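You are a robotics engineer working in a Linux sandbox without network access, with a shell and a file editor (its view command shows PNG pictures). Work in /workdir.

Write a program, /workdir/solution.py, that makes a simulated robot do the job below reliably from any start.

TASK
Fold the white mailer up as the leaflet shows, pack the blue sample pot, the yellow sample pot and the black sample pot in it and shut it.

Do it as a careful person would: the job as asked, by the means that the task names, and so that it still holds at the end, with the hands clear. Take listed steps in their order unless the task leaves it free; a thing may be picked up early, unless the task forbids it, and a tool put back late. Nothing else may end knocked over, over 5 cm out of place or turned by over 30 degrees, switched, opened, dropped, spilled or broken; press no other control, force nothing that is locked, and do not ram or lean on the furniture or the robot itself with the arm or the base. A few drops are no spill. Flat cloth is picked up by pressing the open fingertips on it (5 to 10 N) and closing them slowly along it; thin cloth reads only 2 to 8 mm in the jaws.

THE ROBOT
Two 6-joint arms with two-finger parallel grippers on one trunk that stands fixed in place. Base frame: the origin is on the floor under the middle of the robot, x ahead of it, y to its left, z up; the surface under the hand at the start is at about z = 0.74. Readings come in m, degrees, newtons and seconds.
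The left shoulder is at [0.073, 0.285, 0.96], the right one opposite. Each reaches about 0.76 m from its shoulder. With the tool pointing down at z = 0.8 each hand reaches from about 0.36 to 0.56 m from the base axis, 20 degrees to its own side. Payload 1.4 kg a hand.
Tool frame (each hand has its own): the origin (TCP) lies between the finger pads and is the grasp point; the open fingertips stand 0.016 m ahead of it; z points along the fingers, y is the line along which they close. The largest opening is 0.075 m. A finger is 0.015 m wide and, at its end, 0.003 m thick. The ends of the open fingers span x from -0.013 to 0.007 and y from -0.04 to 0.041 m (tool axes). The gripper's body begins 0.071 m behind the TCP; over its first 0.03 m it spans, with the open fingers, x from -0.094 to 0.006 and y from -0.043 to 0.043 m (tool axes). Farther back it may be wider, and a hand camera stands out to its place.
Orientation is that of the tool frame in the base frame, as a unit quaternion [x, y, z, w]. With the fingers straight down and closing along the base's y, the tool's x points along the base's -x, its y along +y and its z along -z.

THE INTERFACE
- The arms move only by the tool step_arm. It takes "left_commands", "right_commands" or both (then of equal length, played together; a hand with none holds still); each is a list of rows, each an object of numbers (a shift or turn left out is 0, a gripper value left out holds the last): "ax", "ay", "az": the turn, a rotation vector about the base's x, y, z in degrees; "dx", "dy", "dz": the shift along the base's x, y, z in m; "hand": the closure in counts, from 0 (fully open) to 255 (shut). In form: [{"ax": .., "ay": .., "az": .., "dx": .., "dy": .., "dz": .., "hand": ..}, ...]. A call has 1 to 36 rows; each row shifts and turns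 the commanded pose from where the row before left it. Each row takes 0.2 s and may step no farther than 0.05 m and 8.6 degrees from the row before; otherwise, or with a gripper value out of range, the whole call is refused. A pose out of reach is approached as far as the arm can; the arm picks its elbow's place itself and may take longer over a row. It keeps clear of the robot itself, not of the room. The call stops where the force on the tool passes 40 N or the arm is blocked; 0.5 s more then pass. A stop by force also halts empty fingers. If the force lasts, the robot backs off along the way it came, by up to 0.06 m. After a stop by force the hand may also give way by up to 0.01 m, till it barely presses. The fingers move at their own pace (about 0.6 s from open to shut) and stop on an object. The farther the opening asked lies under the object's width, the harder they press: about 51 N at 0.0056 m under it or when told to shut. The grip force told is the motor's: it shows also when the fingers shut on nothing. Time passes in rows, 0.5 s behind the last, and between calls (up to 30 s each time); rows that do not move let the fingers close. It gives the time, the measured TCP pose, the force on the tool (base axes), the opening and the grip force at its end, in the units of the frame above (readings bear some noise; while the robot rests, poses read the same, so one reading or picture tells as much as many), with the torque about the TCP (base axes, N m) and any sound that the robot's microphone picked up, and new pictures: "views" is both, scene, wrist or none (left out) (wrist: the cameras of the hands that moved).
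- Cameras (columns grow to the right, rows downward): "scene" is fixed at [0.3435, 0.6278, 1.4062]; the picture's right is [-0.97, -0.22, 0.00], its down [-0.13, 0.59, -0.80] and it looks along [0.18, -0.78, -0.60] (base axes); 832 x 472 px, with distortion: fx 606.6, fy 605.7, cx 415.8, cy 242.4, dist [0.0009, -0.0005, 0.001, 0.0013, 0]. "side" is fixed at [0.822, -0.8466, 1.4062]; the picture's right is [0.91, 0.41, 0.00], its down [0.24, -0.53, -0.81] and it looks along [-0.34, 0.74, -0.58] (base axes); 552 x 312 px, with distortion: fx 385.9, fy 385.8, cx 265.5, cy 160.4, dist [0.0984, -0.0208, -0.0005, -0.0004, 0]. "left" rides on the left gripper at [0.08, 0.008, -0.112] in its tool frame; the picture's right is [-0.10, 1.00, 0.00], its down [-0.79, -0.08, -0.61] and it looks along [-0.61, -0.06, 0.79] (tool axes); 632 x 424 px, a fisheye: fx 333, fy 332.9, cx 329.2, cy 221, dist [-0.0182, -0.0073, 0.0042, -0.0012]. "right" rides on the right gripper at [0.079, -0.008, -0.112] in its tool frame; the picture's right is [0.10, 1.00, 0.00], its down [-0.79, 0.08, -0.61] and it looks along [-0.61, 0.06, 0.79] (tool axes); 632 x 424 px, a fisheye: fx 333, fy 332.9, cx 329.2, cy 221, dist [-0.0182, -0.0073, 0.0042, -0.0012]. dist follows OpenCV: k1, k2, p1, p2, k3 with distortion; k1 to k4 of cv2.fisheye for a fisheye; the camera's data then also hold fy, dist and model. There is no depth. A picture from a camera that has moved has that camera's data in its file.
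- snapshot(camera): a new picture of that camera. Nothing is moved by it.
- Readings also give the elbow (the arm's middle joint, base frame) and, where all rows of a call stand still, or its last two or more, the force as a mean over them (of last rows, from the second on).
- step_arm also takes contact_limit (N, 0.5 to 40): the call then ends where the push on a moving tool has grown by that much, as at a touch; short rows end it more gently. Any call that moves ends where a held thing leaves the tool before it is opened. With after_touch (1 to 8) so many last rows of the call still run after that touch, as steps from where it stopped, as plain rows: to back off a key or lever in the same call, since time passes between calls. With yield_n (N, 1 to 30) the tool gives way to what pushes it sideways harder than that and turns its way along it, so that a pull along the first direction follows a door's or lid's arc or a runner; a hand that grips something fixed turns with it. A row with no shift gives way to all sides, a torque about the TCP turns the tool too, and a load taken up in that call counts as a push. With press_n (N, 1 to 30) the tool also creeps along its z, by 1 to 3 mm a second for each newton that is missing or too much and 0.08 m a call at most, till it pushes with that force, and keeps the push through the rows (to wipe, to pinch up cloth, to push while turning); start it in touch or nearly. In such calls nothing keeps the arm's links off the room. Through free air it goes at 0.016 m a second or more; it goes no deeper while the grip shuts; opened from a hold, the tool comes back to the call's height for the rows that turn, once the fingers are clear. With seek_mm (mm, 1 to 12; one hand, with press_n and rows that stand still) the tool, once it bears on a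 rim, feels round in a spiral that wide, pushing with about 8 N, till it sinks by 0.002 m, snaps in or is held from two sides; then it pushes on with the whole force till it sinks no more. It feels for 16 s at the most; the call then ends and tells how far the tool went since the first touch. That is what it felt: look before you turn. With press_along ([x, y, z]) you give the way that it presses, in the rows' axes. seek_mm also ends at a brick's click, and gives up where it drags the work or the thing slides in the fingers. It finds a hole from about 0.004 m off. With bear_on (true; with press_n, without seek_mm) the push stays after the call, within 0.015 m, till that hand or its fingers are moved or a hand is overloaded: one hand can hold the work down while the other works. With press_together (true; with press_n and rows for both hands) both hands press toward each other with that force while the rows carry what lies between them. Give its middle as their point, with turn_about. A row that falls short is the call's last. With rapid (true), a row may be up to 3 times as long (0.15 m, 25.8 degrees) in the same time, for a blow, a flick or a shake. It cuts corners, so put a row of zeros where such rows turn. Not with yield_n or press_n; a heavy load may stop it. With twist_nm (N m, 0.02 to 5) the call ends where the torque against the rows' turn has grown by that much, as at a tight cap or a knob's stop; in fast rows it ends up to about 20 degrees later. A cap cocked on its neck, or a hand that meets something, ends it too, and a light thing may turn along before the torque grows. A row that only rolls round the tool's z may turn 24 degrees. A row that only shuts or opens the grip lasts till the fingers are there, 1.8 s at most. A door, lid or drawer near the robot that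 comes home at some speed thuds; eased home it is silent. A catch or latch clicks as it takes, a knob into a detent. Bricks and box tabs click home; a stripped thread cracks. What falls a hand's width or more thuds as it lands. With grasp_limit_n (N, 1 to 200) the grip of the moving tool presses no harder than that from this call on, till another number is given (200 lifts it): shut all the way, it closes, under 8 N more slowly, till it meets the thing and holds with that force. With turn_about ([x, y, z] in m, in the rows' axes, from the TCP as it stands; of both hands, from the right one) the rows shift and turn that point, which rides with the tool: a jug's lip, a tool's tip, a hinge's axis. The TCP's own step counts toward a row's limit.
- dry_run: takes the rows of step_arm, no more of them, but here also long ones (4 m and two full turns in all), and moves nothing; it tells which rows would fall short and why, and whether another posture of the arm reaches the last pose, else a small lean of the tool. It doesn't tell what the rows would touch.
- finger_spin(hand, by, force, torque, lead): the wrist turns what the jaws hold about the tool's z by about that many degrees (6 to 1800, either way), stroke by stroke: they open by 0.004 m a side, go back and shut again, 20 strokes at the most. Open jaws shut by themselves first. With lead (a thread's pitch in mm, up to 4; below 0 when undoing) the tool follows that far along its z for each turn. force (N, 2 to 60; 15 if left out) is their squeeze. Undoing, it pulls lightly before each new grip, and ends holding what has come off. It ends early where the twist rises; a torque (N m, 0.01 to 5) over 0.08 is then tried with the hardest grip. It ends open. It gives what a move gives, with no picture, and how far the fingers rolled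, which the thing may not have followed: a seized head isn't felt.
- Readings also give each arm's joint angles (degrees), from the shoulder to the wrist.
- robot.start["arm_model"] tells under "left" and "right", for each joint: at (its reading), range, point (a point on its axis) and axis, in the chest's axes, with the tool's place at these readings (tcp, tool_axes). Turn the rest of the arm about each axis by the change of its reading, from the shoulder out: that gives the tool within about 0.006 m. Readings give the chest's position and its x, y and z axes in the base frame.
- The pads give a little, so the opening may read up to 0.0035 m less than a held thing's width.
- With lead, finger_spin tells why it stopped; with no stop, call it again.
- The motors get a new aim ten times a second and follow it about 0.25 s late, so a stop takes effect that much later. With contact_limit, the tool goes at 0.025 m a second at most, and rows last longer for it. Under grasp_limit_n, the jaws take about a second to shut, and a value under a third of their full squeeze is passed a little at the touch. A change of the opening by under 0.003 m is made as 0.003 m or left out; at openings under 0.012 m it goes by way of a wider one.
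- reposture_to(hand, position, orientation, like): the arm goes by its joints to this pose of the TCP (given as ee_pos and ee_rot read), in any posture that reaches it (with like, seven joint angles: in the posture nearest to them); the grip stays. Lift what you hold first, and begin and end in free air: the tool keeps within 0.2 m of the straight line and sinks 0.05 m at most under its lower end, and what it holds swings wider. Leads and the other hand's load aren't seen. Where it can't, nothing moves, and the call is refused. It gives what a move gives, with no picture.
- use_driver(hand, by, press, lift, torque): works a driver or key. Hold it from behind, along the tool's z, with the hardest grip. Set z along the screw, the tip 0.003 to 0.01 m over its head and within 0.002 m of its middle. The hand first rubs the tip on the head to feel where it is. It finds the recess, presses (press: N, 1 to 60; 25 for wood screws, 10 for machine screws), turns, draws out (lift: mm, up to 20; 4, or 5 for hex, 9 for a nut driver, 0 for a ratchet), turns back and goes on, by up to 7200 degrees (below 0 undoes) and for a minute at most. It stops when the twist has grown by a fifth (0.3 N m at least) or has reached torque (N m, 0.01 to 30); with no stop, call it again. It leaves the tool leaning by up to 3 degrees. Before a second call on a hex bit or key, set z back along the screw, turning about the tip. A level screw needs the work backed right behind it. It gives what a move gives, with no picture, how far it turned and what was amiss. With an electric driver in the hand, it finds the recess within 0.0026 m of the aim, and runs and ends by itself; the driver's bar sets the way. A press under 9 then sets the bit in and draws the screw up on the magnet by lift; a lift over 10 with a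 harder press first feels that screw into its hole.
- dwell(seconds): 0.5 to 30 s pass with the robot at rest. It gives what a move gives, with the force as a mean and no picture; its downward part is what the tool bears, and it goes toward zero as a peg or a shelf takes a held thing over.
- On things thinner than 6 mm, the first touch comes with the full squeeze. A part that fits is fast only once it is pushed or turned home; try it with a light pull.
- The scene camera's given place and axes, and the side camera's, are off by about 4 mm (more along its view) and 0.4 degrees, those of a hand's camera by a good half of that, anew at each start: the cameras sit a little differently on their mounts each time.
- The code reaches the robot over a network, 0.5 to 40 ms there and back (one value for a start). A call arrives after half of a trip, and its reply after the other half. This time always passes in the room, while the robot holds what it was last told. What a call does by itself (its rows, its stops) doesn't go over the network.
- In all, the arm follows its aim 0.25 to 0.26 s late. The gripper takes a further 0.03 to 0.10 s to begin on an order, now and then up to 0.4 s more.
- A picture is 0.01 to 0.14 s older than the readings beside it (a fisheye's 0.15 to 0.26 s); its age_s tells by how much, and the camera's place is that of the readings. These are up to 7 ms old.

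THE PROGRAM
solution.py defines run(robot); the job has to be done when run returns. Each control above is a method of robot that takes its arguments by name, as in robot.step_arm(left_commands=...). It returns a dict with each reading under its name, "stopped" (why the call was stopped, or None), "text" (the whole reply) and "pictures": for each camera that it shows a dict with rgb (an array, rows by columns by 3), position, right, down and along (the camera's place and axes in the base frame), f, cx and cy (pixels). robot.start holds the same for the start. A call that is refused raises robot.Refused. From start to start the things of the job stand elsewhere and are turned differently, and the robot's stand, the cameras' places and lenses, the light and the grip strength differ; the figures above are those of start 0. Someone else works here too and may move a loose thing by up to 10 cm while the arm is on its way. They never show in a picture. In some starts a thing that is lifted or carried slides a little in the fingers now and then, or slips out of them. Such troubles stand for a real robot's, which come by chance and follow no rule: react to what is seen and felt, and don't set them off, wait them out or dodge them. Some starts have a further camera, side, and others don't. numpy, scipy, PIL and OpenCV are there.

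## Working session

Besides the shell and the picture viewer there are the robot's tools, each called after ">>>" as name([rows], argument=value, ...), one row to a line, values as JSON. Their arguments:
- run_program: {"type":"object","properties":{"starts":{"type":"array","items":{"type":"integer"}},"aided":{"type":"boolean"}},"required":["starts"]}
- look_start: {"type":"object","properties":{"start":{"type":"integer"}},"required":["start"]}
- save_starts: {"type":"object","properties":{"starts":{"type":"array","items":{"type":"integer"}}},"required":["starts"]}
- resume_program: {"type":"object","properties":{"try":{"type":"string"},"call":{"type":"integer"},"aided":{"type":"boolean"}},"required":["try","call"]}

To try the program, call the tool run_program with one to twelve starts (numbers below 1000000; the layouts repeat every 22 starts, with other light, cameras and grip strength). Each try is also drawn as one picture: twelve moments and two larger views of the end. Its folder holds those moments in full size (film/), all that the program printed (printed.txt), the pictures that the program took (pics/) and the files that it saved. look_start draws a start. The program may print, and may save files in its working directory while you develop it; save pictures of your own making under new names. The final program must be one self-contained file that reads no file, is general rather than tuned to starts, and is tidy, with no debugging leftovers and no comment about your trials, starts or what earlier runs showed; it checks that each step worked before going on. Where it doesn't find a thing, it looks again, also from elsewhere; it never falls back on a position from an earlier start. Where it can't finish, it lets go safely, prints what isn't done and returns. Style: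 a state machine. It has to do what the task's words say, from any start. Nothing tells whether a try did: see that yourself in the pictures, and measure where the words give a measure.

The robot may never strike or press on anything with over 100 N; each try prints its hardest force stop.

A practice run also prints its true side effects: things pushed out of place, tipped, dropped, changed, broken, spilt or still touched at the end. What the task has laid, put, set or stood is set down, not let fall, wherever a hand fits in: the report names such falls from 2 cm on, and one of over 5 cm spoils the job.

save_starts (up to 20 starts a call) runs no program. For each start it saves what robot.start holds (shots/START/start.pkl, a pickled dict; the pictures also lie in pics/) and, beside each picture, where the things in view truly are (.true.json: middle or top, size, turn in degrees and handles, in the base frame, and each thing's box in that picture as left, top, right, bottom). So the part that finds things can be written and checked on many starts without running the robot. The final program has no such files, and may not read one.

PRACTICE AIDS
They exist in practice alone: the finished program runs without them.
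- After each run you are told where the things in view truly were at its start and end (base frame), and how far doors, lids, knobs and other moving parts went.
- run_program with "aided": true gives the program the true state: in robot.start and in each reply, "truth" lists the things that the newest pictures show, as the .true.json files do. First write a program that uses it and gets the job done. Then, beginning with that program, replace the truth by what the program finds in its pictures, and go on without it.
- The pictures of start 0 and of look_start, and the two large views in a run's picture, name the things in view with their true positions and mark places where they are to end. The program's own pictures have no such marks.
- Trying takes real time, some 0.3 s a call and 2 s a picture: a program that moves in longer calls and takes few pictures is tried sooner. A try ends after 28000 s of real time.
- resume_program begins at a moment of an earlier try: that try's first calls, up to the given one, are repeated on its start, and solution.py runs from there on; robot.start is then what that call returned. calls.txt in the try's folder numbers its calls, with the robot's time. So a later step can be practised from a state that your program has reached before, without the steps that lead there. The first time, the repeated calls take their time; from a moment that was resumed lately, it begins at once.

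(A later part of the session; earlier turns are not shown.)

```bash
cd /workdir; cat src/p1_geometry.py
```

```text
"""Folds a flat mailer, packs three sample pots in it and shuts it.

Lengths are in mm, angles in degrees and forces in N. The mailer's frame lies in the middle of
its base, with x toward the lid, y to the left and z up from the table.
"""
import re
from collections import Counter, namedtuple

import cv2
import numpy as np
from scipy.linalg import block_diag
from scipy.ndimage import gaussian_filter, map_coordinates
from scipy.spatial.transform import Rotation

HANDS = ('left', 'right')
SIDE = {'left': 1, 'right': -1}
OTHER = {'left': 'right', 'right': 'left'}
POTS = ('blue', 'yellow', 'black')
TABLE = 740.0
TIP = np.array([-1.5, 0.0, 17.0])  # the fingertips, in the tool's frame
OPEN = 75.0
POT_HEIGHT = 24.0


class Stuck(Exception):
    """The job can't go on."""


# ---------------------------------------------------------------- geometry

def rot(vector):
    """The matrix of a rotation vector in radians."""
    return cv2.Rodrigues(np.asarray(vector, float))[0]


def rotvec(matrix):
    return Rotation.from_matrix(matrix).as_rotvec()


def rx(angle):
    return rot([np.radians(angle), 0, 0])


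def ry(angle):
    return rot([0, np.radians(angle), 0])


def rz(angle):
    return rot([0, 0, np.radians(angle)])


def polar(angle, radius=1.0):
    return radius * np.array([np.cos(np.radians(angle)), np.sin(np.radians(angle))])


def wrap(angle):
    return (angle + 180) % 360 - 180


def unit(vectors):
    return vectors / (np.linalg.norm(vectors, axis=-1, keepdims=True) + 1e-12)


def tool(heading, pitch=0, roll=0):
    """Fingers down, then swung toward the heading by pitch and to the left of it by roll."""
    return rz(heading) @ rx(roll) @ ry(-pitch) @ np.diag([-1.0, 1.0, -1.0])


class Frame:
    """A place p and axes R; frame @ other composes frames or maps points."""

    def __init__(self, p=(0, 0, 0), R=np.eye(3)):
        self.p = np.array(p, float)
        self.R = R

    def __matmul__(self, other):
        if isinstance(other, Frame):
            return Frame(self @ other.p, self.R @ other.R)
        return np.asarray(other, float) @ self.R.T + self.p

    def inv(self):
        return Frame(-self.R.T @ self.p, self.R.T)

    @property
    def yaw(self):
        return np.degrees(np.arctan2(-self.R[0, 1], self.R[1, 1]))

    def nudged(self, twist, pivot=None):
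        """Shifted by twist[:3] and turned by twist[3:] (radians) about the pivot."""
        pivot = self.p if pivot is None else pivot
        turn = rot(twist[3:])
        return Frame(pivot + twist[:3] + turn @ (self.p - pivot), turn @ self.R)

    def twist_to(self, other):
        return np.r_[other.p - self.p, rotvec(other.R @ self.R.T)]

    def toward(self, other, share, pivot=(0, 0, 0)):
        """Part of the way to another frame, with the local point pivot going straight."""
        start = self @ pivot
        twist = np.r_[other @ pivot - start, rotvec(other.R @ self.R.T)]
        return self.nudged(share * twist, start)


def on_table(x, y, yaw):
    return Frame((x, y, TABLE), rz(yaw))


WORLD = on_table(0, 0, 0)


# ---------------------------------------------------------------- the mailer

Panel = namedtuple('Panel', 'parent pivot axis outline normals')
# Along outlines: how wide the card's cut side looks, and whether the face is turned from the light.
Edges = namedtuple('Edges', 'points normals tangents cuts shaded panels')
CARD = 3.0


def make_panels():
    """The flat blank: each panel with its hinge and its counter-clockwise outline."""
    panels = {}

    def add(name, parent, pivot, axis, outline):
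        outline = cv2.convexHull(np.array(outline, np.float32))[:, 0].astype(float)
        normals = unit(np.roll(outline, -1, 0) - outline) @ [[0, -1], [1, 0]]
        panels[name] = Panel(parent, np.r_[pivot, CARD / 2], np.r_[axis, 0.0], outline, normals)

    def mirrored(points, sx, sy):
        return [(sx * x, sy * y) for x, y in points]

    def rectangle(x0, x1, y0, y1):
        return [(x0, y0), (x1, y0), (x1, y1), (x0, y1)]

    tuck = [(244, 76.7), (280, 76.7), (289, 75), (296, 70), (300, 63), (300.7, 56)]
    ear = [(64.8, 90), (122.6, 90), (120.4, 122), (107.7, 146), (68.5, 146), (64.8, 142)]
    wing = [(127, 82), (237.5, 82), (218.7, 134.6), (178, 134.6), (150, 117), (140, 108),
            (134, 100), (129, 90)]
    inner = [(-59.2, 163.1), (59.2, 163.1), (56.3, 223), (-56.3, 223)]
    add('base', None, (0, 0), (0, 0), rectangle(-61.5, 61.5, -93.2, 93.2))
    add('front wall', 'base', (-61.5, 0), (0, 1), rectangle(-124.3, -61.5, -90, 90))
    add('back wall', 'base', (61.5, 0), (0, -1), rectangle(61.5, 124.5, -90, 90))
    add('lid', 'back wall', (124.5, 0), (0, -1), rectangle(124.5, 244, -82, 82))
    add('tuck flap', 'lid', (244, 0), (0, -1), tuck + mirrored(tuck, 1, -1))
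    for side, m in SIDE.items():
        add(side + ' front ear', 'front wall', (0, 90 * m), (m, 0), mirrored(ear, -1, m))
        add(side + ' back ear', 'back wall', (0, 90 * m), (m, 0), mirrored(ear, 1, m))
        add(side + ' wing', 'lid', (0, 82 * m), (m, 0), mirrored(wing, 1, m))
        add(side + ' outer wall', 'base', (0, 93.2 * m), (m, 0),
            rectangle(-63, 63, 93.2 * m, 156.2 * m))
        add(side + ' wall top', side + ' outer wall', (0, 156.2 * m), (m, 0),
            rectangle(-59.2, 59.2, 156.2 * m, 163.1 * m))
        add(side + ' inner wall', side + ' wall top', (0, 163.1 * m), (m, 0),
            mirrored(inner, 1, m))
    return panels


PANELS = make_panels()
HINGES = list(PANELS)[1:]
OUTLINE = np.vstack([np.c_[p.outline, np.zeros(len(p.outline))] for p in PANELS.values()])


def within(panel, points, margin=0.0):
    """Which points of the flat blank lie on the panel, grown by the margin."""
    reach = (panel.outline * panel.normals).sum(1) + margin
    return (points[..., :2] @ panel.normals.T <= reach).all(-1)


def chain(name):
    """The hinges between a panel and the base."""
    return [] if name == 'base' else [name] + chain(PANELS[name].parent)


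def outline_samples(name, spacing=5.0):
    """Points round a panel, their outward normals, and the panel across each (or '')."""
    panel = PANELS[name]
    points, normals = [], []
    for a, b, normal in zip(panel.outline, np.roll(panel.outline, -1, 0), panel.normals):
        count = int(np.linalg.norm(b - a) / spacing)
        for i in range(count):
            points.append(np.r_[a + (b - a) * (i + 0.5) / count, CARD / 2])
            normals.append(np.r_[normal, 0])
    points, normals = np.array(points), np.array(normals)
    across = np.full(len(points), '', object)
    for other in PANELS:
        if other != name:
            across[within(PANELS[other], points + 0.5 * normals)] = other
    return points, normals, across


SAMPLES = {name: outline_samples(name) for name in PANELS}
CARRIES = np.array([[hinge in chain(name) for hinge in HINGES] for name in PANELS])


class Mailer:
    """Where the mailer's base lies and how far each hinge is folded."""

    def __init__(self, pose, angles=None):
        self.pose = pose
        self.angles = dict.fromkeys(HINGES, 0.0) | (angles or {})

    def changed(self, pose=None, angles=None):
        return Mailer(pose or self.pose, self.angles | (angles or {}))

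    def frames(self):
        """For each panel, the map from the flat blank to the room."""
        frames = {'base': self.pose}
        for name in HINGES:
            panel = PANELS[name]
            turn = rot(panel.axis * np.radians(self.angles[name]))
            frames[name] = frames[panel.parent] @ Frame(panel.pivot - turn @ panel.pivot, turn)
        return frames

    def hides(self, points, eye):
        """Which points the card hides from the eye."""
        hidden = np.zeros(len(points), bool)
        distance = np.linalg.norm(points - eye, axis=1)
        for name, frame in self.frames().items():
            inverse = frame.inv()
            a, b = inverse @ points, inverse @ eye
            share = (CARD / 2 - a[:, 2]) / (b[2] - a[:, 2] + 1e-9)
            crosses = (share * distance > 4) & (share < 1) & (abs(a[:, 2] - CARD / 2) > 1.6)
            hidden |= crosses & within(PANELS[name], a + share[:, None] * (b - a), 1.5)
        return hidden

    def edges(self, eye, below='base'):
        """The outlines that an eye sees, of a panel and those that hang on it."""
        frames = self.frames()
        facing = {name: unit(eye - frame @ SAMPLES[name][0].mean(0)) @ frame.R[:, 2]
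                  for name, frame in frames.items()}
        parts = []
        for number, (name, frame) in enumerate(frames.items()):
            covered = name.endswith('ear') and self.angles[name.split()[0] + ' inner wall'] > 60
            if covered or below not in chain(name) + ['base']:
                continue
            points, normals, across = SAMPLES[name]
            rim = np.isin(across, [other for other in PANELS if facing[other] * facing[name] < 0])
            keep = ((across == '') | rim) & (abs(facing[name]) > 0.12)
            face = np.sign(facing[name]) * frame.R[:, 2]
            normals = normals @ frame.R.T
            tangents = np.cross(frame.R[:, 2], normals)
            out = unit(np.cross(tangents, eye - frame @ points))
            out *= np.sign((out * normals).sum(1))[:, None]
            points = frame @ points + np.where(rim[:, None], out, face) * CARD / 2
            cuts = ~rim * np.maximum(-CARD * out @ face, 0)
            flags = np.tile([face[2] < 0.8, number], (len(points), 1))
            parts.append(np.c_[points, out, tangents, cuts, flags][keep])
        parts = np.vstack(parts)
        parts = parts[~self.hides(parts[:, :3], eye)]
        return Edges(*np.split(parts[:, :9], 3, 1), parts[:, 9], *parts[:, 10:].T.astype(int))
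```

```bash
cd /workdir; cat src/p2_vision.py
```

```text
# ---------------------------------------------------------------- vision

class Picture:
    """A white-balanced picture, with its camera's pose and how uncertain that is."""

    def __init__(self, data, pose, pivot, spread, obstacles):
        self.lens = data
        self.pose = self.believed = pose
        self.pivot, self.spread, self.obstacles = pivot, spread, obstacles
        rgb = gaussian_filter(data['rgb'].astype(np.float32), (0.7, 0.7, 0))
        low = rgb.min(-1)
        self.rgb = rgb / rgb[low >= np.percentile(low, 93)].mean(0)
        low, high = self.rgb.min(-1), self.rgb.max(-1)
        self.white = np.maximum(low - 0.5 * (high - low), 0)
        self.green = (self.rgb[..., 1] - self.rgb[..., 0]) / (high + 0.1)
        self.blind = np.zeros(low.shape, np.uint8)
        if data['model'] == 'fisheye':
            self.blind = self.gripper_mask(high)

    @staticmethod
    def gripper_mask(brightness):
        """The dark things that reach the picture's border: the own fingers and the lens's rim."""
        dark = cv2.morphologyEx(np.uint8(brightness < 0.33), cv2.MORPH_OPEN, np.ones((5, 5)))
        labels = cv2.connectedComponents(dark)[1]
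        border = np.unique(np.r_[labels[-1], labels[0, [0, -1]]])
        return cv2.dilate(np.uint8(np.isin(labels, border[border > 0])), np.ones((7, 7)))

    def project(self, points):
        x, y, z = np.moveaxis(self.pose.inv() @ points, -1, 0)
        lens, d = self.lens, self.lens['dist']
        if lens['model'] == 'fisheye':
            radius = np.hypot(x, y) + 1e-9
            angle = np.minimum(np.arctan2(radius, z), 1.5)
            scale = angle * np.polyval([d[3], d[2], d[1], d[0], 1], angle ** 2) / radius
            u, v = x * scale, y * scale
        else:
            x, y = x / np.maximum(z, 1), y / np.maximum(z, 1)
            r2 = np.minimum(x * x + y * y, 2)
            scale = np.polyval([d[4], d[1], d[0], 1], r2)
            u = x * scale + 2 * d[2] * x * y + d[3] * (r2 + 2 * x * x)
            v = y * scale + 2 * d[3] * x * y + d[2] * (r2 + 2 * y * y)
        return np.stack([lens['f'] * u + lens['cx'], lens['fy'] * v + lens['cy']], -1)

    def read(self, layer, pixels):
        """A layer's values at the pixels; NaN where the camera is blind."""
        where = [pixels[..., 1], pixels[..., 0]]
        values = map_coordinates(layer, where, order=1, cval=np.nan)
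        return np.where(map_coordinates(self.blind, where, order=0, cval=1), np.nan, values)

    def unblocked(self, points):
        """Which points no arm hides."""
        rays = points - self.pose.p
        length, rays = np.linalg.norm(rays, axis=-1), unit(rays)
        clear = np.ones(length.shape, bool)
        for centre, radius in self.obstacles:
            centre = centre - self.pose.p
            along = rays @ centre
            clear &= (along < 0) | (along > length) | (centre @ centre - along ** 2 > radius ** 2)
        return clear

    def profiles(self, mailer, below, reach):
        """Across each edge in view, how sharply the card ends at offsets of up to reach."""
        edges = mailer.edges(self.pose.p, below)
        pixels = self.project(edges.points)
        keep = self.unblocked(edges.points) & np.isfinite(self.read(self.white, pixels))
        edges, pixels = Edges(*(values[keep] for values in edges)), pixels[keep]
        slopes = self.project(edges.points[:, None] + np.eye(3)) - pixels[:, None]
        across = unit(np.einsum('nij,ni->nj', slopes, edges.tangents)) @ [[0, -1], [1, 0]]
        gains = np.einsum('nij,nj->ni', slopes, across)
        sign = np.sign((gains * edges.normals).sum(1))[:, None]
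        across, gains = across * sign, gains * sign
        scale = np.linalg.norm(gains, axis=1)
        limit = np.clip(reach * scale, 1.5, 60)[:, None]
        count = int(2 * limit.max(initial=2)) + 3
        offsets = np.arange(-count, count + 1) / 2
        line = pixels[:, None] + offsets[:, None] * across[:, None]
        far_side = line + (across * (edges.cuts * scale)[:, None])[:, None]
        white, beyond, green = (self.read(layer, where) for layer, where in (
            (self.white, line), (self.white, far_side), (self.green, far_side)))

        def fall(values):
            return (values[:, :-4] - values[:, 4:]) / (0.3 + values[:, :-4] + values[:, 4:])

        shaded = edges.shaded[:, None]
        drop = np.fmax(fall(white) * (shaded | (white[:, :-4] > 0.25)),
                       shaded * np.fmax(-0.8 * fall(beyond), green[:, 4:] - green[:, :-4]))
        offsets = offsets[2:-2]
        drop = np.nan_to_num(drop) * (1 - 0.3 * np.minimum(abs(offsets) / limit, 1) ** 2)
        drop[abs(offsets) > limit + 0.5] = 0
        return edges.points, edges.panels, gains, offsets, drop

    def measure(self, mailer, reach):
        """Edge points, their panels, pixels per mm of shift, and the offsets found (or NaN)."""
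        points, panels, gains, offsets, drop = self.profiles(mailer, 'base', reach)
        best = np.clip(drop.argmax(1), 1, len(offsets) - 2)
        a, b, c = (drop[np.arange(len(best)), best + k] for k in (-1, 0, 1))
        found = offsets[best] + 0.25 * np.clip((a - c) / np.minimum(a - 2 * b + c, -1e-6), -1, 1)
        found[(b < 0.05) | (a <= 0) | (c <= 0)] = np.nan
        return points, panels, gains, found

    def evidence(self, mailer, below='base', reach=1.5):
        """For each edge point in view, from 0 to 1, how well the picture bears it out."""
        drop = self.profiles(mailer, below, reach)[-1]
        return np.clip((drop.max(1) - 0.02) / 0.08, 0, 1)


def support(pictures, mailer, below='base'):
    """The share of the edges in view that the pictures bear out, and their number."""
    evidence = np.concatenate([picture.evidence(mailer, below) for picture in pictures])
    return evidence.sum() / (len(evidence) + 1), len(evidence)


def refine(pictures, mailer, loose, slack, reaches):
    """Fits the mailer's pose, its hinges and the cameras' poses to the edges in the pictures.

    loose is how far the pose may be off (shifts, then turns in radians), slack the same for the
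    hinges, in degrees. Gives the mailer, each camera's correction and that one's covariance.
    """
    hinge_spread = np.radians([slack.get(name, 1.0) for name in HINGES])
    prior = np.linalg.inv(block_diag(np.diag(np.r_[loose, hinge_spread] ** 2),
                                     *[picture.spread for picture in pictures]))
    first = 6 + len(HINGES)
    total = np.zeros(len(prior))
    for picture in pictures:
        picture.pose = picture.believed
    for reach in reaches:
        frames = mailer.frames()
        pivots = np.array([frames[name] @ PANELS[name].pivot for name in HINGES])
        axes = np.array([frames[name].R @ PANELS[name].axis for name in HINGES])
        blocks = []
        for k, picture in enumerate(pictures):
            points, panels, gains, found = picture.measure(mailer, reach)
            rows = np.zeros((len(points), len(prior)))
            rows[:, :6] = np.c_[gains, np.cross(points - mailer.pose.p, gains)]
            swing = np.cross(axes, points[:, None] - pivots)
            rows[:, 6:first] = np.einsum('nhi,ni->nh', swing, gains) * CARRIES[panels]
            rows[:, first + 6 * k:][:, :6] = -np.c_[gains, np.cross(points - picture.pivot, gains)]
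            noise = np.hypot(0.4, 0.4 * np.linalg.norm(gains, axis=1))
            blocks.append((np.c_[rows, found] / noise[:, None])[np.isfinite(found)])
        rows, found = np.vstack(blocks)[:, :-1], np.vstack(blocks)[:, -1]
        step = np.zeros(len(prior))
        for width in np.geomspace(reach * 2, max(reach / 4, 1), 6):
            weights = 1 / (1 + ((found - rows @ step) / width) ** 2) / (8 * max(reach / 3, 1) ** 2)
            information = prior + rows.T @ (weights[:, None] * rows)
            step = np.linalg.solve(information, rows.T @ (weights * found) - prior @ total)
        total += step
        angles = {name: mailer.angles[name] + np.degrees(change)
                  for name, change in zip(HINGES, step[6:first])}
        mailer = Mailer(mailer.pose.nudged(step[:6]), angles)
        for picture, twist in zip(pictures, step[first:].reshape(-1, 6)):
            picture.pose = picture.pose.nudged(twist, picture.pivot)
    covariance = np.linalg.inv(information)
    return mailer, total[first:].reshape(-1, 6), [
        covariance[k:k + 6, k:k + 6] for k in range(first, len(prior), 6)]


def scan(pictures, mailer, hinge, low, high):
    """The mailer with that hinge at the angle, from low to high, that fits the pictures best."""
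    def score(candidate):
        return sum((picture.evidence(candidate, hinge) - 0.45).sum() for picture in pictures)

    return max((mailer.changed(angles={hinge: angle}) for angle in np.arange(low, high + 1, 3.0)),
               key=score)


def search(pictures, mailer, shift, turn, pitch):
    """The mailer moved to the best place on a grid of shifts and turns about its present one."""
    steps = np.arange(-(shift // pitch), shift // pitch + 1) * pitch
    shifts = np.array([(x, y, 0) for x in steps for y in steps])
    count = int(np.ceil(turn / (0.35 * pitch)))
    poses = [mailer.pose @ Frame(R=rz(angle)) for angle in np.linspace(-turn, turn, 2 * count + 1)]
    scores = np.zeros((len(poses), len(shifts)))
    for picture in pictures:
        for k, pose in enumerate(poses):
            points, normals = (a[::3] for a in mailer.changed(pose).edges(picture.pose.p)[:2])
            inside, outside = (
                picture.read(picture.white, picture.project(shifts[:, None] + points + away))
                for away in (-0.6 * pitch * normals, 0.6 * pitch * normals))
            contrast = (inside - outside) / (0.3 + inside + outside)
            scores[k] += np.nansum(np.clip(contrast, -0.15, 0.15) - 0.03, 1)
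    k, j = np.unravel_index(scores.argmax(), scores.shape)
    return mailer.changed(Frame(poses[k].p + shifts[j], poses[k].R))


def grid(x0, x1, y0, y1, pitch, height=0.0):
    x, y = np.meshgrid(np.arange(x0, x1, pitch), np.arange(y0, y1, pitch), indexing='ij')
    return np.dstack([x, y, np.full(x.shape, TABLE + height)])


def from_above(picture, points):
    """The colours at a grid of points, as red, green and blue layers; NaN where not in view."""
    pixels = picture.project(points)
    clear = picture.unblocked(points)
    return [np.where(clear, picture.read(picture.rgb[..., k], pixels), np.nan) for k in range(3)]


def ring_mean(layer, inner, outer, pitch):
    steps = np.arange(-(outer // pitch), outer // pitch + 1) * pitch
    radius = np.hypot(*np.meshgrid(steps, steps))
    kernel = np.float32((radius >= inner) & (radius <= outer))
    return cv2.filter2D(np.nan_to_num(layer).astype(np.float32), -1, kernel / kernel.sum())


def pot_scores(picture, points, pitch, colour):
    """How much each point looks like the middle of that pot's cap: a label in a coloured ring."""
    red, green, blue = from_above(picture, points)
    high = np.maximum(np.maximum(red, green), blue)
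    low = np.minimum(np.minimum(red, green), blue)
    tint = {'blue': 5 * (np.minimum(blue - red - 0.3 * high, blue - green - 0.05 * high)) / high,
            'yellow': 5 * (np.minimum(green - blue - 0.2 * high, red - green + 0.05)) / high,
            'black': np.minimum(6 * (0.42 - high), 25 * (0.07 - green + red))}[colour]
    tint = np.clip(tint, 0, 1)
    label = np.clip(4 * (low - 0.5 * (high - low) - 0.3), 0, 1)
    ring = ring_mean(tint, 16.5, 21, pitch) - ring_mean(tint, 32, 40, pitch)
    middle = ring_mean(label, 0, 15, pitch) - ring_mean(label, 16.5, 21, pitch)
    steep = np.clip((unit(picture.pose.p - points)[..., 2] - 0.35) / 0.25, 0, 1)
    return steep * np.maximum(ring, 0) * (0.35 + 0.65 * np.maximum(middle, 0))


def find_pot(pictures, colour, points, pitch, allowed=True):
    """The likeliest place of a pot among a grid of points, and its score from 0 to 1."""
    scores = np.array([pot_scores(picture, points, pitch, colour) for picture in pictures])
    scores = scores * allowed
    total = gaussian_filter(scores ** 2, (0, 6 / pitch, 6 / pitch)).sum(0)
    near = np.linalg.norm(points - points.reshape(-1, 3)[total.argmax()], axis=-1) < 15
    best = max(scores * near, key=np.max)
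    weights = np.maximum(best - 0.8 * best.max(), 0)[..., None] + 1e-12
    return (points * weights).sum((0, 1))[:2] / weights.sum(), best.max()


class Table:
    """The table top's extent, and where on it something else stands."""
    PITCH = 5.0
    POINTS = grid(100, 950, -700, 700, PITCH)

    def __init__(self, pictures, mailer, known):
        bare = np.zeros(self.POINTS.shape[:2], bool)
        for picture in pictures:
            red, green, blue = from_above(picture, self.POINTS)
            bare |= (green > 1.15 * red) & (green > 1.04 * blue) & (green > 0.15)
        bare = cv2.morphologyEx(np.uint8(bare), cv2.MORPH_OPEN, np.ones((3, 3)))
        if not bare.any():
            raise Stuck('the table was not found')
        extent = np.zeros_like(bare)
        flat = mailer.pose.inv() @ self.POINTS
        loose = np.any([within(panel, flat, 20) for panel in PANELS.values()], 0)
        for place in known:
            loose |= np.linalg.norm(self.POINTS[..., :2] - place, axis=-1) < 50
        labels = cv2.connectedComponents(np.uint8(bare | loose))[1]
        top = bare & (labels == np.bincount(labels[bare > 0]).argmax())
        cv2.fillConvexPoly(extent, cv2.convexHull(cv2.findNonZero(top)), 1)
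        free = cv2.morphologyEx(np.uint8(top | loose), cv2.MORPH_CLOSE, np.ones((7, 7)))
        self.inside = cv2.distanceTransform(extent, cv2.DIST_L2, 5) * self.PITCH
        self.room = cv2.distanceTransform(free & extent, cv2.DIST_L2, 5) * self.PITCH
        x, y = self.POINTS[..., 0], self.POINTS[..., 1]
        self.far = x[(free == 0) & (x > 550) & (abs(y) < 300)].min(initial=950)

    def value(self, layer, points):
        cells = (np.asarray(points)[..., :2] - self.POINTS[0, 0, :2]) / self.PITCH
        return map_coordinates(layer, np.moveaxis(cells, -1, 0), order=1)
```

```bash
cd /workdir; sed -n 1,450p src/p4_job.py
```

```text
# ---------------------------------------------------------------- places on the mailer

class Cut:
    """An upright plane across a hinge, with u outward from the origin and z up from the table.

    The jaws close along u. A hand leans outward by lean; finger is 1 for the outer fingertip,
    -1 for the inner one and 0 for the middle, with the fingers gap apart.
    """

    def __init__(self, box, origin, outward, heading, pitch=0):
        self.frame = box @ Frame((*origin, 0), rz(outward))
        self.heading, self.pitch = heading - outward, pitch

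    def lever(self, finger, gap):
        return TIP + [0, np.sign(tool(self.heading)[0, 1]) * finger * gap / 2, 0]

    def way(self, point, lean, finger=0, gap=0, jaws=None, push=None, pitch=None):
        axes = ry(lean) @ tool(self.heading, self.pitch if pitch is None else pitch)
        push = None if push is None else (push[0], 0, push[1])
        return way(self.frame, (point[0], 0, point[1]), axes, jaws, push,
                   lever=self.lever(finger, gap))

    def locate(self, pose, finger=0, gap=0):
        return (self.frame.inv() @ pose @ self.lever(finger, gap))[::2]


def on_flap(angle, radius):
    """In a cut, the point of a flap at that radius from its hinge."""
    return polar(angle, radius) + [0, CARD / 2]


def on_inner_wall(outer, top, inner, radius, below):
    """In a cut, a point of the inner wall, or below its outer face, for these hinge angles."""
    slope = outer + top + inner
    return (on_flap(outer, 63) + polar(outer + top, 6.9) + polar(slope, radius)
            + polar(slope - 90, below))


LID_HINGE = np.array([61.5, 0.0, 64.5])
UPRIGHT_LID = Mailer(Frame(), {'back wall': 90}).frames()['lid']


def lowered(box, angle):
    """The mailer's frame, turned along with a lid that is lowered from upright by the angle."""
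    return box @ Frame(LID_HINGE - ry(-angle) @ LID_HINGE, ry(-angle))


def under(lid):
    """The mailer's frame below such a turned one."""
    return on_table(*(lid @ LID_HINGE - rz(lid.yaw) @ LID_HINGE)[:2], lid.yaw)


def on_wing(angle, radius, outside=0.0):
    """x and distance from the middle of a point on a wing of the upright lid."""
    return np.array([61.5, 82]) + polar(90 + angle, radius) + polar(angle, outside)


def astride_lid(lid, hand, x, y, gap, jaws=None, push=None, up=68, pitch=72):
    """A hand that comes from its side of the lid, with its front fingertip at x and y."""
    m = SIDE[hand]
    axes = tool(-90 * m, pitch)
    lever = TIP - [0, np.sign(axes[0, 1]) * gap / 2, 0]
    push = None if push is None else (push[0], m * push[1], 0)
    return way(lid, (x, m * y, LID_HINGE[2] + up), axes, jaws, push, lever=lever)


def azimuth(hand, point):
    return np.degrees(np.arctan2(point[1] - 285 * SIDE[hand], point[0] - 70))


# ---------------------------------------------------------------- the job

GRASP = np.array([-5.5, 0.0, 6.0])  # where a pot's cap sits between the pads
CAP = 18.0  # the height of that point on a standing pot
FULL = 200  # no limit on the squeeze
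SETTLE = 6  # seconds in which a held crease takes its set
MIDDLE = (55, 0, 0)  # of the flat blank
BERTHS = {'blue': (22, 29, 4, 42), 'yellow': (22, -29, -4, 42), 'black': (-20, 0, 0, 20)}

# For the right hand, mirrored for the left: x, y, height, heading, pitch and roll.
CALIBRATION = [(300, -190, 140, 60, -10, 0), (390, -70, 110, 40, 5, 0), (320, -40, 70, 90, 25, -15),
               (310, 0, 90, 10, 10, 20), (390, 10, 60, 115, 25, -15), (450, -30, 70, 60, 30, 0),
               (500, -110, 60, 20, 25, -20), (510, -100, 90, 100, 10, -25),
               (410, -190, 55, 90, 20, 0), (350, -150, 100, 70, -15, 10),
               (410, -170, 60, 10, 15, 20), (440, -80, 60, 125, 15, -20),
               (350, -80, 70, -15, 0, 0)]

# For the left hand, mirrored for the right: x, y, heading and pitch.
OVERLOOKS = [(410, 330, 5, 28), (345, 300, 0, 5), (410, 250, -15, 28), (410, 380, 20, 28)]

# Places on the flat blank where a fingertip can press to slide it.
SPOTS = np.array([(x, m * y, 0) for m in (1, -1) for x, y in (
    (0, 60), (-35, 125), (35, 125), (0, 190), (-92, 55), (-92, 115), (93, 55), (93, 115),
    (150, 50), (215, 50), (195, 105), (268, 40))] + [(0, 0, 0), (93, 0, 0), (185, 0, 0)], float)


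class Job:
    """A state machine: each state is a method that gives the name of the next state."""
    VISITS = 8

    def __init__(self, robot):
        self.bot = Bot(robot)
        self.state = 'survey'
        self.visits = Counter()
        self.mailer = self.table = self.carrying = None
        self.pots, self.lid_in, self.packed, self.latched = {}, {}, [], []
        self.first = self.hand = 'right'
        self.holding = set()

    def run(self):
        while self.state != 'done':
            self.visits[self.state, self.hand] += 1
            if self.visits[self.state, self.hand] > self.VISITS:
                raise Stuck('it kept failing')
            try:
                self.state = getattr(self, self.state)()
            except Setback as setback:
                print(f'{self.state}: {setback}')
                self.let_go()

    # ------------------------------------------------------------ looking

    @property
    def box(self):
        return on_table(*self.mailer.pose.p[:2], self.mailer.pose.yaw)

    @property
    def lid(self):
        return self.mailer.frames()['lid'] @ UPRIGHT_LID.inv()

    def angle(self, hinge):
        return self.mailer.angles[hinge]

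    def expect(self, angles=None, pose=None):
        self.mailer = self.mailer.changed(pose, angles)

    def park(self, *hands):
        self.bot.both({hand: [way(WORLD, (330, 360 * SIDE[hand], 160), tool(0, 15), OPEN)]
                       for hand in hands}, step=45, turn=8.4)

    def overlook(self, x, y, heading, pitch):
        """Pictures of the whole table, with each hand over its side."""
        self.bot.both({hand: [way(WORLD, (x, m * y, 190), tool(m * heading, pitch), OPEN), PAUSE]
                       for hand, m in SIDE.items()}, step=45, turn=8.4)
        return [self.bot.picture(camera) for camera in (*HANDS, 'scene')]

    def viewpoint(self, hand, place, higher=0):
        """A pose from which the hand's camera sees that place past the fingers."""
        heading = -60 * SIDE[hand]
        x, y = place[:2] - polar(heading, 170 + higher)
        return way(WORLD, (np.clip(x, 260, 430), y, 190 + higher), tool(heading, 28), OPEN)

    def fit(self, pictures, mailer, doubts):
        """How well the hands' pictures bear out the mailer that fits best, and that mailer."""
        loose = np.array([15, 15, 0.3, 0.003, 0.003, 0.15])
        if self.holding:
            loose[2:5] = 2, 0.03, 0.03
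        slack = {name: 4.0 for name in HINGES if abs(mailer.angles[name]) > 5}
        slack |= dict.fromkeys(doubts, 8.0)
        mailer = refine(pictures, mailer, loose, slack, (16, 10, 6, 4, 2))[0]
        for hinge, (low, high) in doubts.items():
            mailer = scan(pictures, mailer, hinge, low, high)
        mailer = refine(pictures, mailer, loose, slack, (5, 4, 3, 2, 2))[0]
        return support(pictures[:2], mailer)[0], mailer

    def look(self, doubts=None, still=()):
        """Finds the mailer anew; doubts gives the ranges of the hinges that may stand anyhow.

        Hands that hold the mailer or are named in still take their pictures where they are.
        """
        free = [hand for hand in HANDS if hand not in self.holding and hand not in still]
        expected = self.mailer.changed(self.box)
        for higher in (0, 40, 80):
            if free:
                self.bot.both({hand: [self.viewpoint(hand, self.box.p, higher), PAUSE]
                               for hand in free}, step=45, turn=8.4)
            pictures = [self.bot.picture(hand) for hand in HANDS]
            share, mailer = self.fit(pictures, expected, doubts or {})
            if share < 0.63:
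                more = pictures + [self.bot.picture('scene')]
                moved = search(more, expected, 120 + higher, 30 + 2 * higher, 10)
                share, mailer = max((share, mailer), self.fit(more, moved, doubts or {}),
                                    key=lambda fit: fit[0])
            if share > 0.52:
                self.mailer = mailer
                return pictures
        raise Setback('the mailer was not found')

    def find_pots(self):
        """Finds the pots that are not packed yet, and the table with what else stands on it."""
        points, pictures = grid(150, 850, -650, 650, 2.5, POT_HEIGHT), []
        inside = (abs(self.box.inv() @ points)[..., :2] < [70, 100]).all(-1)
        for pose in OVERLOOKS:
            pictures += self.overlook(*pose)
            table = self.table or Table(pictures, self.mailer, ())
            allowed = (table.value(table.inside, points) > 5) & ~inside
            found = {colour: find_pot(pictures, colour, points, 2.5, allowed)
                     for colour in POTS if colour not in self.packed}
            self.pots = {colour: place for colour, (place, score) in found.items() if score > 0.2}
            if all(score > 0.4 for _, score in found.values()):
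                break
        if len(self.pots) < len(found):
            raise Setback('a pot was not found')
        self.table = self.table or Table(pictures, self.mailer, self.pots.values())

    # ------------------------------------------------------------ handling

    def release(self, hand, back=75):
        """Opens a hand where it is and draws it back along its fingers."""
        pose = self.bot.pose(hand)
        self.bot.move(hand, Way(pose, min(self.bot.width(hand) + 26, OPEN)), PAUSE,
                      Way(pose @ Frame((0, 0, -back))), squeeze=FULL)
        self.holding.discard(hand)

    def let_go(self):
        """Frees both hands and takes them clear of everything."""
        for hand in HANDS:
            for _ in range(2):
                try:
                    if hand == self.carrying:
                        pose = self.bot.pose(hand)
                        self.bot.move(hand, way(WORLD, (*(pose @ GRASP)[:2], CAP + CARD), pose.R,
                                                lever=GRASP), step=10)
                    self.carrying = None if hand == self.carrying else self.carrying
                    self.release(hand, 60)
                    pose = self.bot.pose(hand)
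                    self.bot.move(hand, Way(Frame((*pose.p[:2], max(pose.p[2], TABLE + 140)),
                                                  pose.R)))
                    self.park(hand)
                    break
                except Setback:
                    self.carrying = None if hand == self.carrying else self.carrying
        self.holding.clear()

    def grip_card(self, hand, what, squeeze=FULL, layers=1):
        if not 0.8 < self.bot.grip(hand, squeeze) < 4 * layers + 2:
            raise Setback(f'the {what} is not in the jaws')

    def pick(self, colour, pitch):
        """Takes a pot, after a look from just above it. Gives the hand."""
        place = self.pots.pop(colour)
        hand = 'left' if place[1] > 0 else 'right'

        def grasp(back, height, opening=None, step=None):
            heading = azimuth(hand, place)
            return way(WORLD, (*(place - polar(heading, back)), height), tool(heading, pitch),
                       opening, step=step, lever=GRASP)

        while not self.bot.reaches(hand, grasp(-10, CAP)):
            pitch += 5
            if pitch > 50:
                raise Stuck(f'the {colour} pot is out of reach')
        for _ in range(3):
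            self.bot.move(hand, grasp(20, 85, OPEN), PAUSE, squeeze=FULL)
            points = grid(*place[0] + [-130, 130], *place[1] + [-130, 130], 1.5, POT_HEIGHT)
            before, (place, score) = place, find_pot([self.bot.picture(hand)], colour, points, 1.5)
            if score < 0.2:
                raise Setback(f'the {colour} pot is not where it was seen')
            if np.linalg.norm(place - before) < 20:
                break
        self.bot.move(hand, grasp(0, 55), grasp(0, CAP, step=12))
        if not 20 < self.bot.grip(hand, 25) < 47:
            raise Setback(f'the {colour} pot is not in the jaws')
        self.carrying = hand
        return hand, pitch

    def carry(self, hand, *ways):
        self.bot.move(hand, *ways)
        if self.bot.width(hand) < 20:
            self.carrying = None
            raise Setback('the pot slipped out')

    def slide(self, path):
        """Slides the flat blank along a list of poses, as far as two fingertips can follow it."""
        spots = np.array([pose @ SPOTS for pose in path])
        on_top = self.table.value(self.table.inside, spots) > 20
        left, right = (on_top & (spots[..., 1] * m > -100)
                       & (np.linalg.norm(spots[..., :2] - [70, 285 * m], axis=2) < 490)
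                       for m in (1, -1))
        apart = spots[:, :, None, 1] - spots[:, None, :, 1] > 140
        lasts = np.cumprod(left[:, :, None] & right[:, None] & apart, 0).sum(0)
        spans = np.minimum(np.linalg.norm(SPOTS[:, None] - SPOTS, axis=2), 300)
        pair = np.unravel_index(np.argmax(lasts + spans / 400), lasts.shape)
        last = lasts[pair] - 1
        if last < 1:
            raise Stuck('the blank is out of reach')

        def touch(hand, k, height=0, push=None):
            place = spots[k, pair[HANDS.index(hand)], :2]
            return way(WORLD, (*place, CARD + height), tool(-15 * SIDE[hand], 15), 0, push)

        def miss(hand, k):
            return (touch(hand, k).pose @ TIP - self.bot.pose(hand) @ TIP) * [1, 1, 0]

        down = (0, 0, -5)
        self.bot.both({hand: [touch(hand, 0, 60), touch(hand, 0, 11)] for hand in HANDS})
        self.bot.both({hand: [touch(hand, 0), touch(hand, 0, 0, down)] for hand in HANDS}, step=5)
        start = {hand: miss(hand, 0) for hand in HANDS}
        self.bot.both({hand: [touch(hand, k, 0, down) for k in range(1, last + 1)]
                       for hand in HANDS})
        for _ in range(2):
            lag = {hand: miss(hand, last) - start[hand] for hand in HANDS}
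            if max(map(np.linalg.norm, lag.values())) > 4:
                self.bot.both({hand: [Way(Frame(lag[hand]) @ self.bot.aim(hand))]
                               for hand in HANDS}, step=8)
        self.bot.both({hand: [Way(self.bot.pose(hand)), touch(hand, last, 15),
                              touch(hand, last, 70)] for hand in HANDS}, step=20)
        self.expect(pose=path[last])

    def prise(self, hand, cut, length, angle):
        """Pins a flat flap's hinge under one finger, hooks its edge with the other and rolls up."""
        edge = polar(angle, length)[0] + 4
        u, lean, down = max(edge - OPEN, -8), 4 if angle < 3 else 0, (0, -20)
        gap = edge - u
        self.bot.move(hand, cut.way((u, 75), 2, -1, gap, gap), cut.way((u, 13), 2, -1, gap))
        self.bot.move(hand, cut.way((u, CARD), lean, -1, gap),
                      cut.way((u, CARD), lean, -1, gap, push=down), step=6)
        gap = self.bot.grip(hand, 12)
        pin = (cut.locate(self.bot.pose(hand), -1, gap)[0], CARD)
        for roll, turn, squeeze in ((15, 2.5, 7), (36, 5, 12)):
            pitch = roll / 3.6
            self.bot.move(hand, jaws(0), cut.way(pin, -roll, -1, gap, None, down, pitch),
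                          turn=turn, squeeze=squeeze)
            gap = self.bot.width(hand)
            if gap < length - 7:
                break
        self.bot.move(hand, cut.way(pin, -roll, -1, gap, OPEN, down, pitch),
                      cut.way(pin, -0.7 * roll, -1, OPEN, None, (0, -10), pitch),
                      cut.way((pin[0], 8), -0.5 * roll, -1, OPEN, pitch=pitch),
                      cut.way((pin[0], 45), 0, -1, OPEN), PAUSE, squeeze=FULL)

    def bend(self, hand, cut, length, angle, to, rest, pitch, hold):
        """Takes a raised flap by its faces, bends it over and lets it spring back to rest."""
        cut.pitch, gap = pitch, 28
        lean = min(50, 90 - angle)
        along, across = polar(90 - lean), polar(180 - lean)
        edge = on_flap(angle, length) + polar(angle - 90, CARD / 2) - 2 * across
        lowest = 4.5 + 5.5 * np.sin(np.radians(pitch)) * along[1]
        depth = min((edge[1] - lowest) / along[1], length - 20)
        self.bot.move(hand, cut.way(edge + 22 * along + [0, 15], lean, 1, gap, gap),
                      cut.way(edge + 12 * along, lean, 1, gap))
        self.bot.move(hand, cut.way(edge - depth * along, lean, 1, gap), step=8)
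        self.bot.move(hand, *[
            cut.way(on_flap(angle + (90 - lean - angle) * share, length) - depth * along
                    + (1 - share) * across * gap / 2, lean, jaws=gap)
            for share, gap in ((0, 18), (0.15, 10), (0.4, 3), (0.7, 0), (1, 0), (1, 0))],
            squeeze=FULL)
        if self.bot.width(hand) < 0.8:
            raise Setback('the flap is not in the jaws')
        radius = length - depth
        for start, end, lag, press, more in ((90 - lean, 90, 5, 5, 0),
                                             (90, to, (to - 90) / 5, 7, 5)):
            self.bot.move(hand, *[
                cut.way(on_flap(a, radius), 90 - a - lag * share, push=(0, -press),
                        pitch=pitch + more)
                for share in np.linspace(0.2, 1, 5) for a in [start + (end - start) * share]],
                turn=5)
        if hold:
            self.bot.wait(hold)
        self.bot.move(hand, *[cut.way(on_flap(a, radius), 90 - a)
                              for a in np.linspace(to, rest, 4)[1:]], jaws(24), PAUSE)
        clear = on_flap(rest, length + 25)
        self.bot.move(hand, cut.way(clear, 90 - rest), cut.way(clear + [0, 30], 0))

    def crease(self, hinge, hand, place, length, to, enough, pitch, hold):
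        """Creases a flap that starts flat on the table, till it rests at enough degrees."""
        rest = (0.647 if hold else 0.57) * (to - 12)
        self.look({hinge: (0, 100)})
        for _ in range(7):
            angle, cut = self.angle(hinge), Cut(self.box, *place)
            if angle >= enough:
                return
            if angle < 17:
                self.prise(hand, cut, length, max(angle, 0))
                self.expect({hinge: angle + 10})
                self.look({hinge: (0, 45)}, still=[hand])
            else:
                self.park(OTHER[hand])
                self.bend(hand, cut, length, angle, to, rest, pitch, hold)
                self.expect({hinge: rest})
                self.look({hinge: (0, 110)})
        raise Setback(f'the {hinge} does not stay up')

    def at_front_wall(self, box, hand, height, opening=None, push=None, step=None):
        m = SIDE[hand]
        return way(box, (-61.5, 62 * m, height), tool(-90 * m, 30), opening, push, step)

    def hold_front_wall(self, hand):
        if hand not in self.holding:
            self.bot.move(hand, self.at_front_wall(self.box, hand, 110, 34),
                          self.at_front_wall(self.box, hand, 38, step=15))
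            self.grip_card(hand, 'front wall')
            self.holding.add(hand)

    def hold_side_wall(self, hand):
        """Holds the mailer down by a finished side."""
        def at(back=0, opening=None, push=None, step=None):
            x, z = np.array([25, 28]) + polar(132, back)
            return way(self.box, (x, 89.8 * SIDE[hand], z), tool(0, 42), opening, push, step)

        self.bot.move(hand, at(85, 35), at(step=15))
        self.grip_card(hand, 'side wall', 40, layers=3)
        self.holding.add(hand)
        self.bot.move(hand, at(push=(0, 0, -9)), step=10)

    def held_lid(self, hand):
        return self.bot.pose(hand) @ self.lid_in[hand]

    def grip_lid(self, hand):
        self.grip_card(hand, 'lid', layers=3)
        lid = self.held_lid(OTHER[hand]) if OTHER[hand] in self.holding else self.lid
        self.lid_in[hand] = self.bot.pose(hand).inv() @ lid
        self.holding.add(hand)
        self.bot.relax(hand)

    def fold_wing(self, hand):
        """Bends a wing in by its faces, then pinches it flat on the lid and keeps hold of both."""
        m, hinge, lid = SIDE[hand], hand + ' wing', self.held_lid(OTHER[hand])

        def at(angle, radius=32, opening=None, step=None):
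            x, y = on_wing(angle, radius)
            height = LID_HINGE[2] + 66 + (radius - 32) / np.tan(np.radians(66))
            return way(lid, (x, m * y, height), tool(m * (angle - 90), 66), opening, step=step)

        def pinch(angle, gap, force=0):
            return astride_lid(lid, hand, *on_wing(angle, 38, CARD / 2), gap, gap,
                               polar(angle, -force))

        if self.angle(hinge) < 40:
            start = max(self.angle(hinge), 0)
            self.bot.move(hand, at(start, 100, 28), at(start, step=20))
            self.grip_card(hand, 'wing', 20)
            self.bot.move(hand, *[at(angle) for angle in np.linspace(start, 108, 9)[1:]], turn=6)
            self.bot.move(hand, at(91), at(73), at(56), jaws(24), PAUSE, at(56, 90), squeeze=FULL)
            lid = self.held_lid(OTHER[hand])
        self.bot.move(hand, astride_lid(lid, hand, 35, 165, 64, 64),
                      astride_lid(lid, hand, 32, 120, 64))
        self.bot.move(hand, pinch(56, 64), pinch(72, 64, 0.5), pinch(90, 62, 1.5),
                      pinch(108, 56, 2), pinch(125, 44, 2), step=8)
        self.bot.move(hand, pinch(140, 28, 1), pinch(152, 20), pinch(162, 14), PAUSE, step=6)
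        self.bot.move(hand, pinch(176, 4)._replace(jaws=0), PAUSE, step=6, squeeze=10)
        self.grip_lid(hand)
        self.expect({hinge: 172})

    def leave_lid(self, hand, gap):
        lid, x = self.held_lid(hand), 63 + (gap - 15) / 2 - gap
        y = abs((lid.inv() @ self.bot.pose(hand) @ TIP)[1])
        self.bot.move(hand, astride_lid(lid, hand, x, y, gap, gap), PAUSE,
                      astride_lid(lid, hand, x, 110, gap)._replace(step=15),
                      astride_lid(lid, hand, x, 150, gap, up=85, pitch=55), squeeze=FULL)
```

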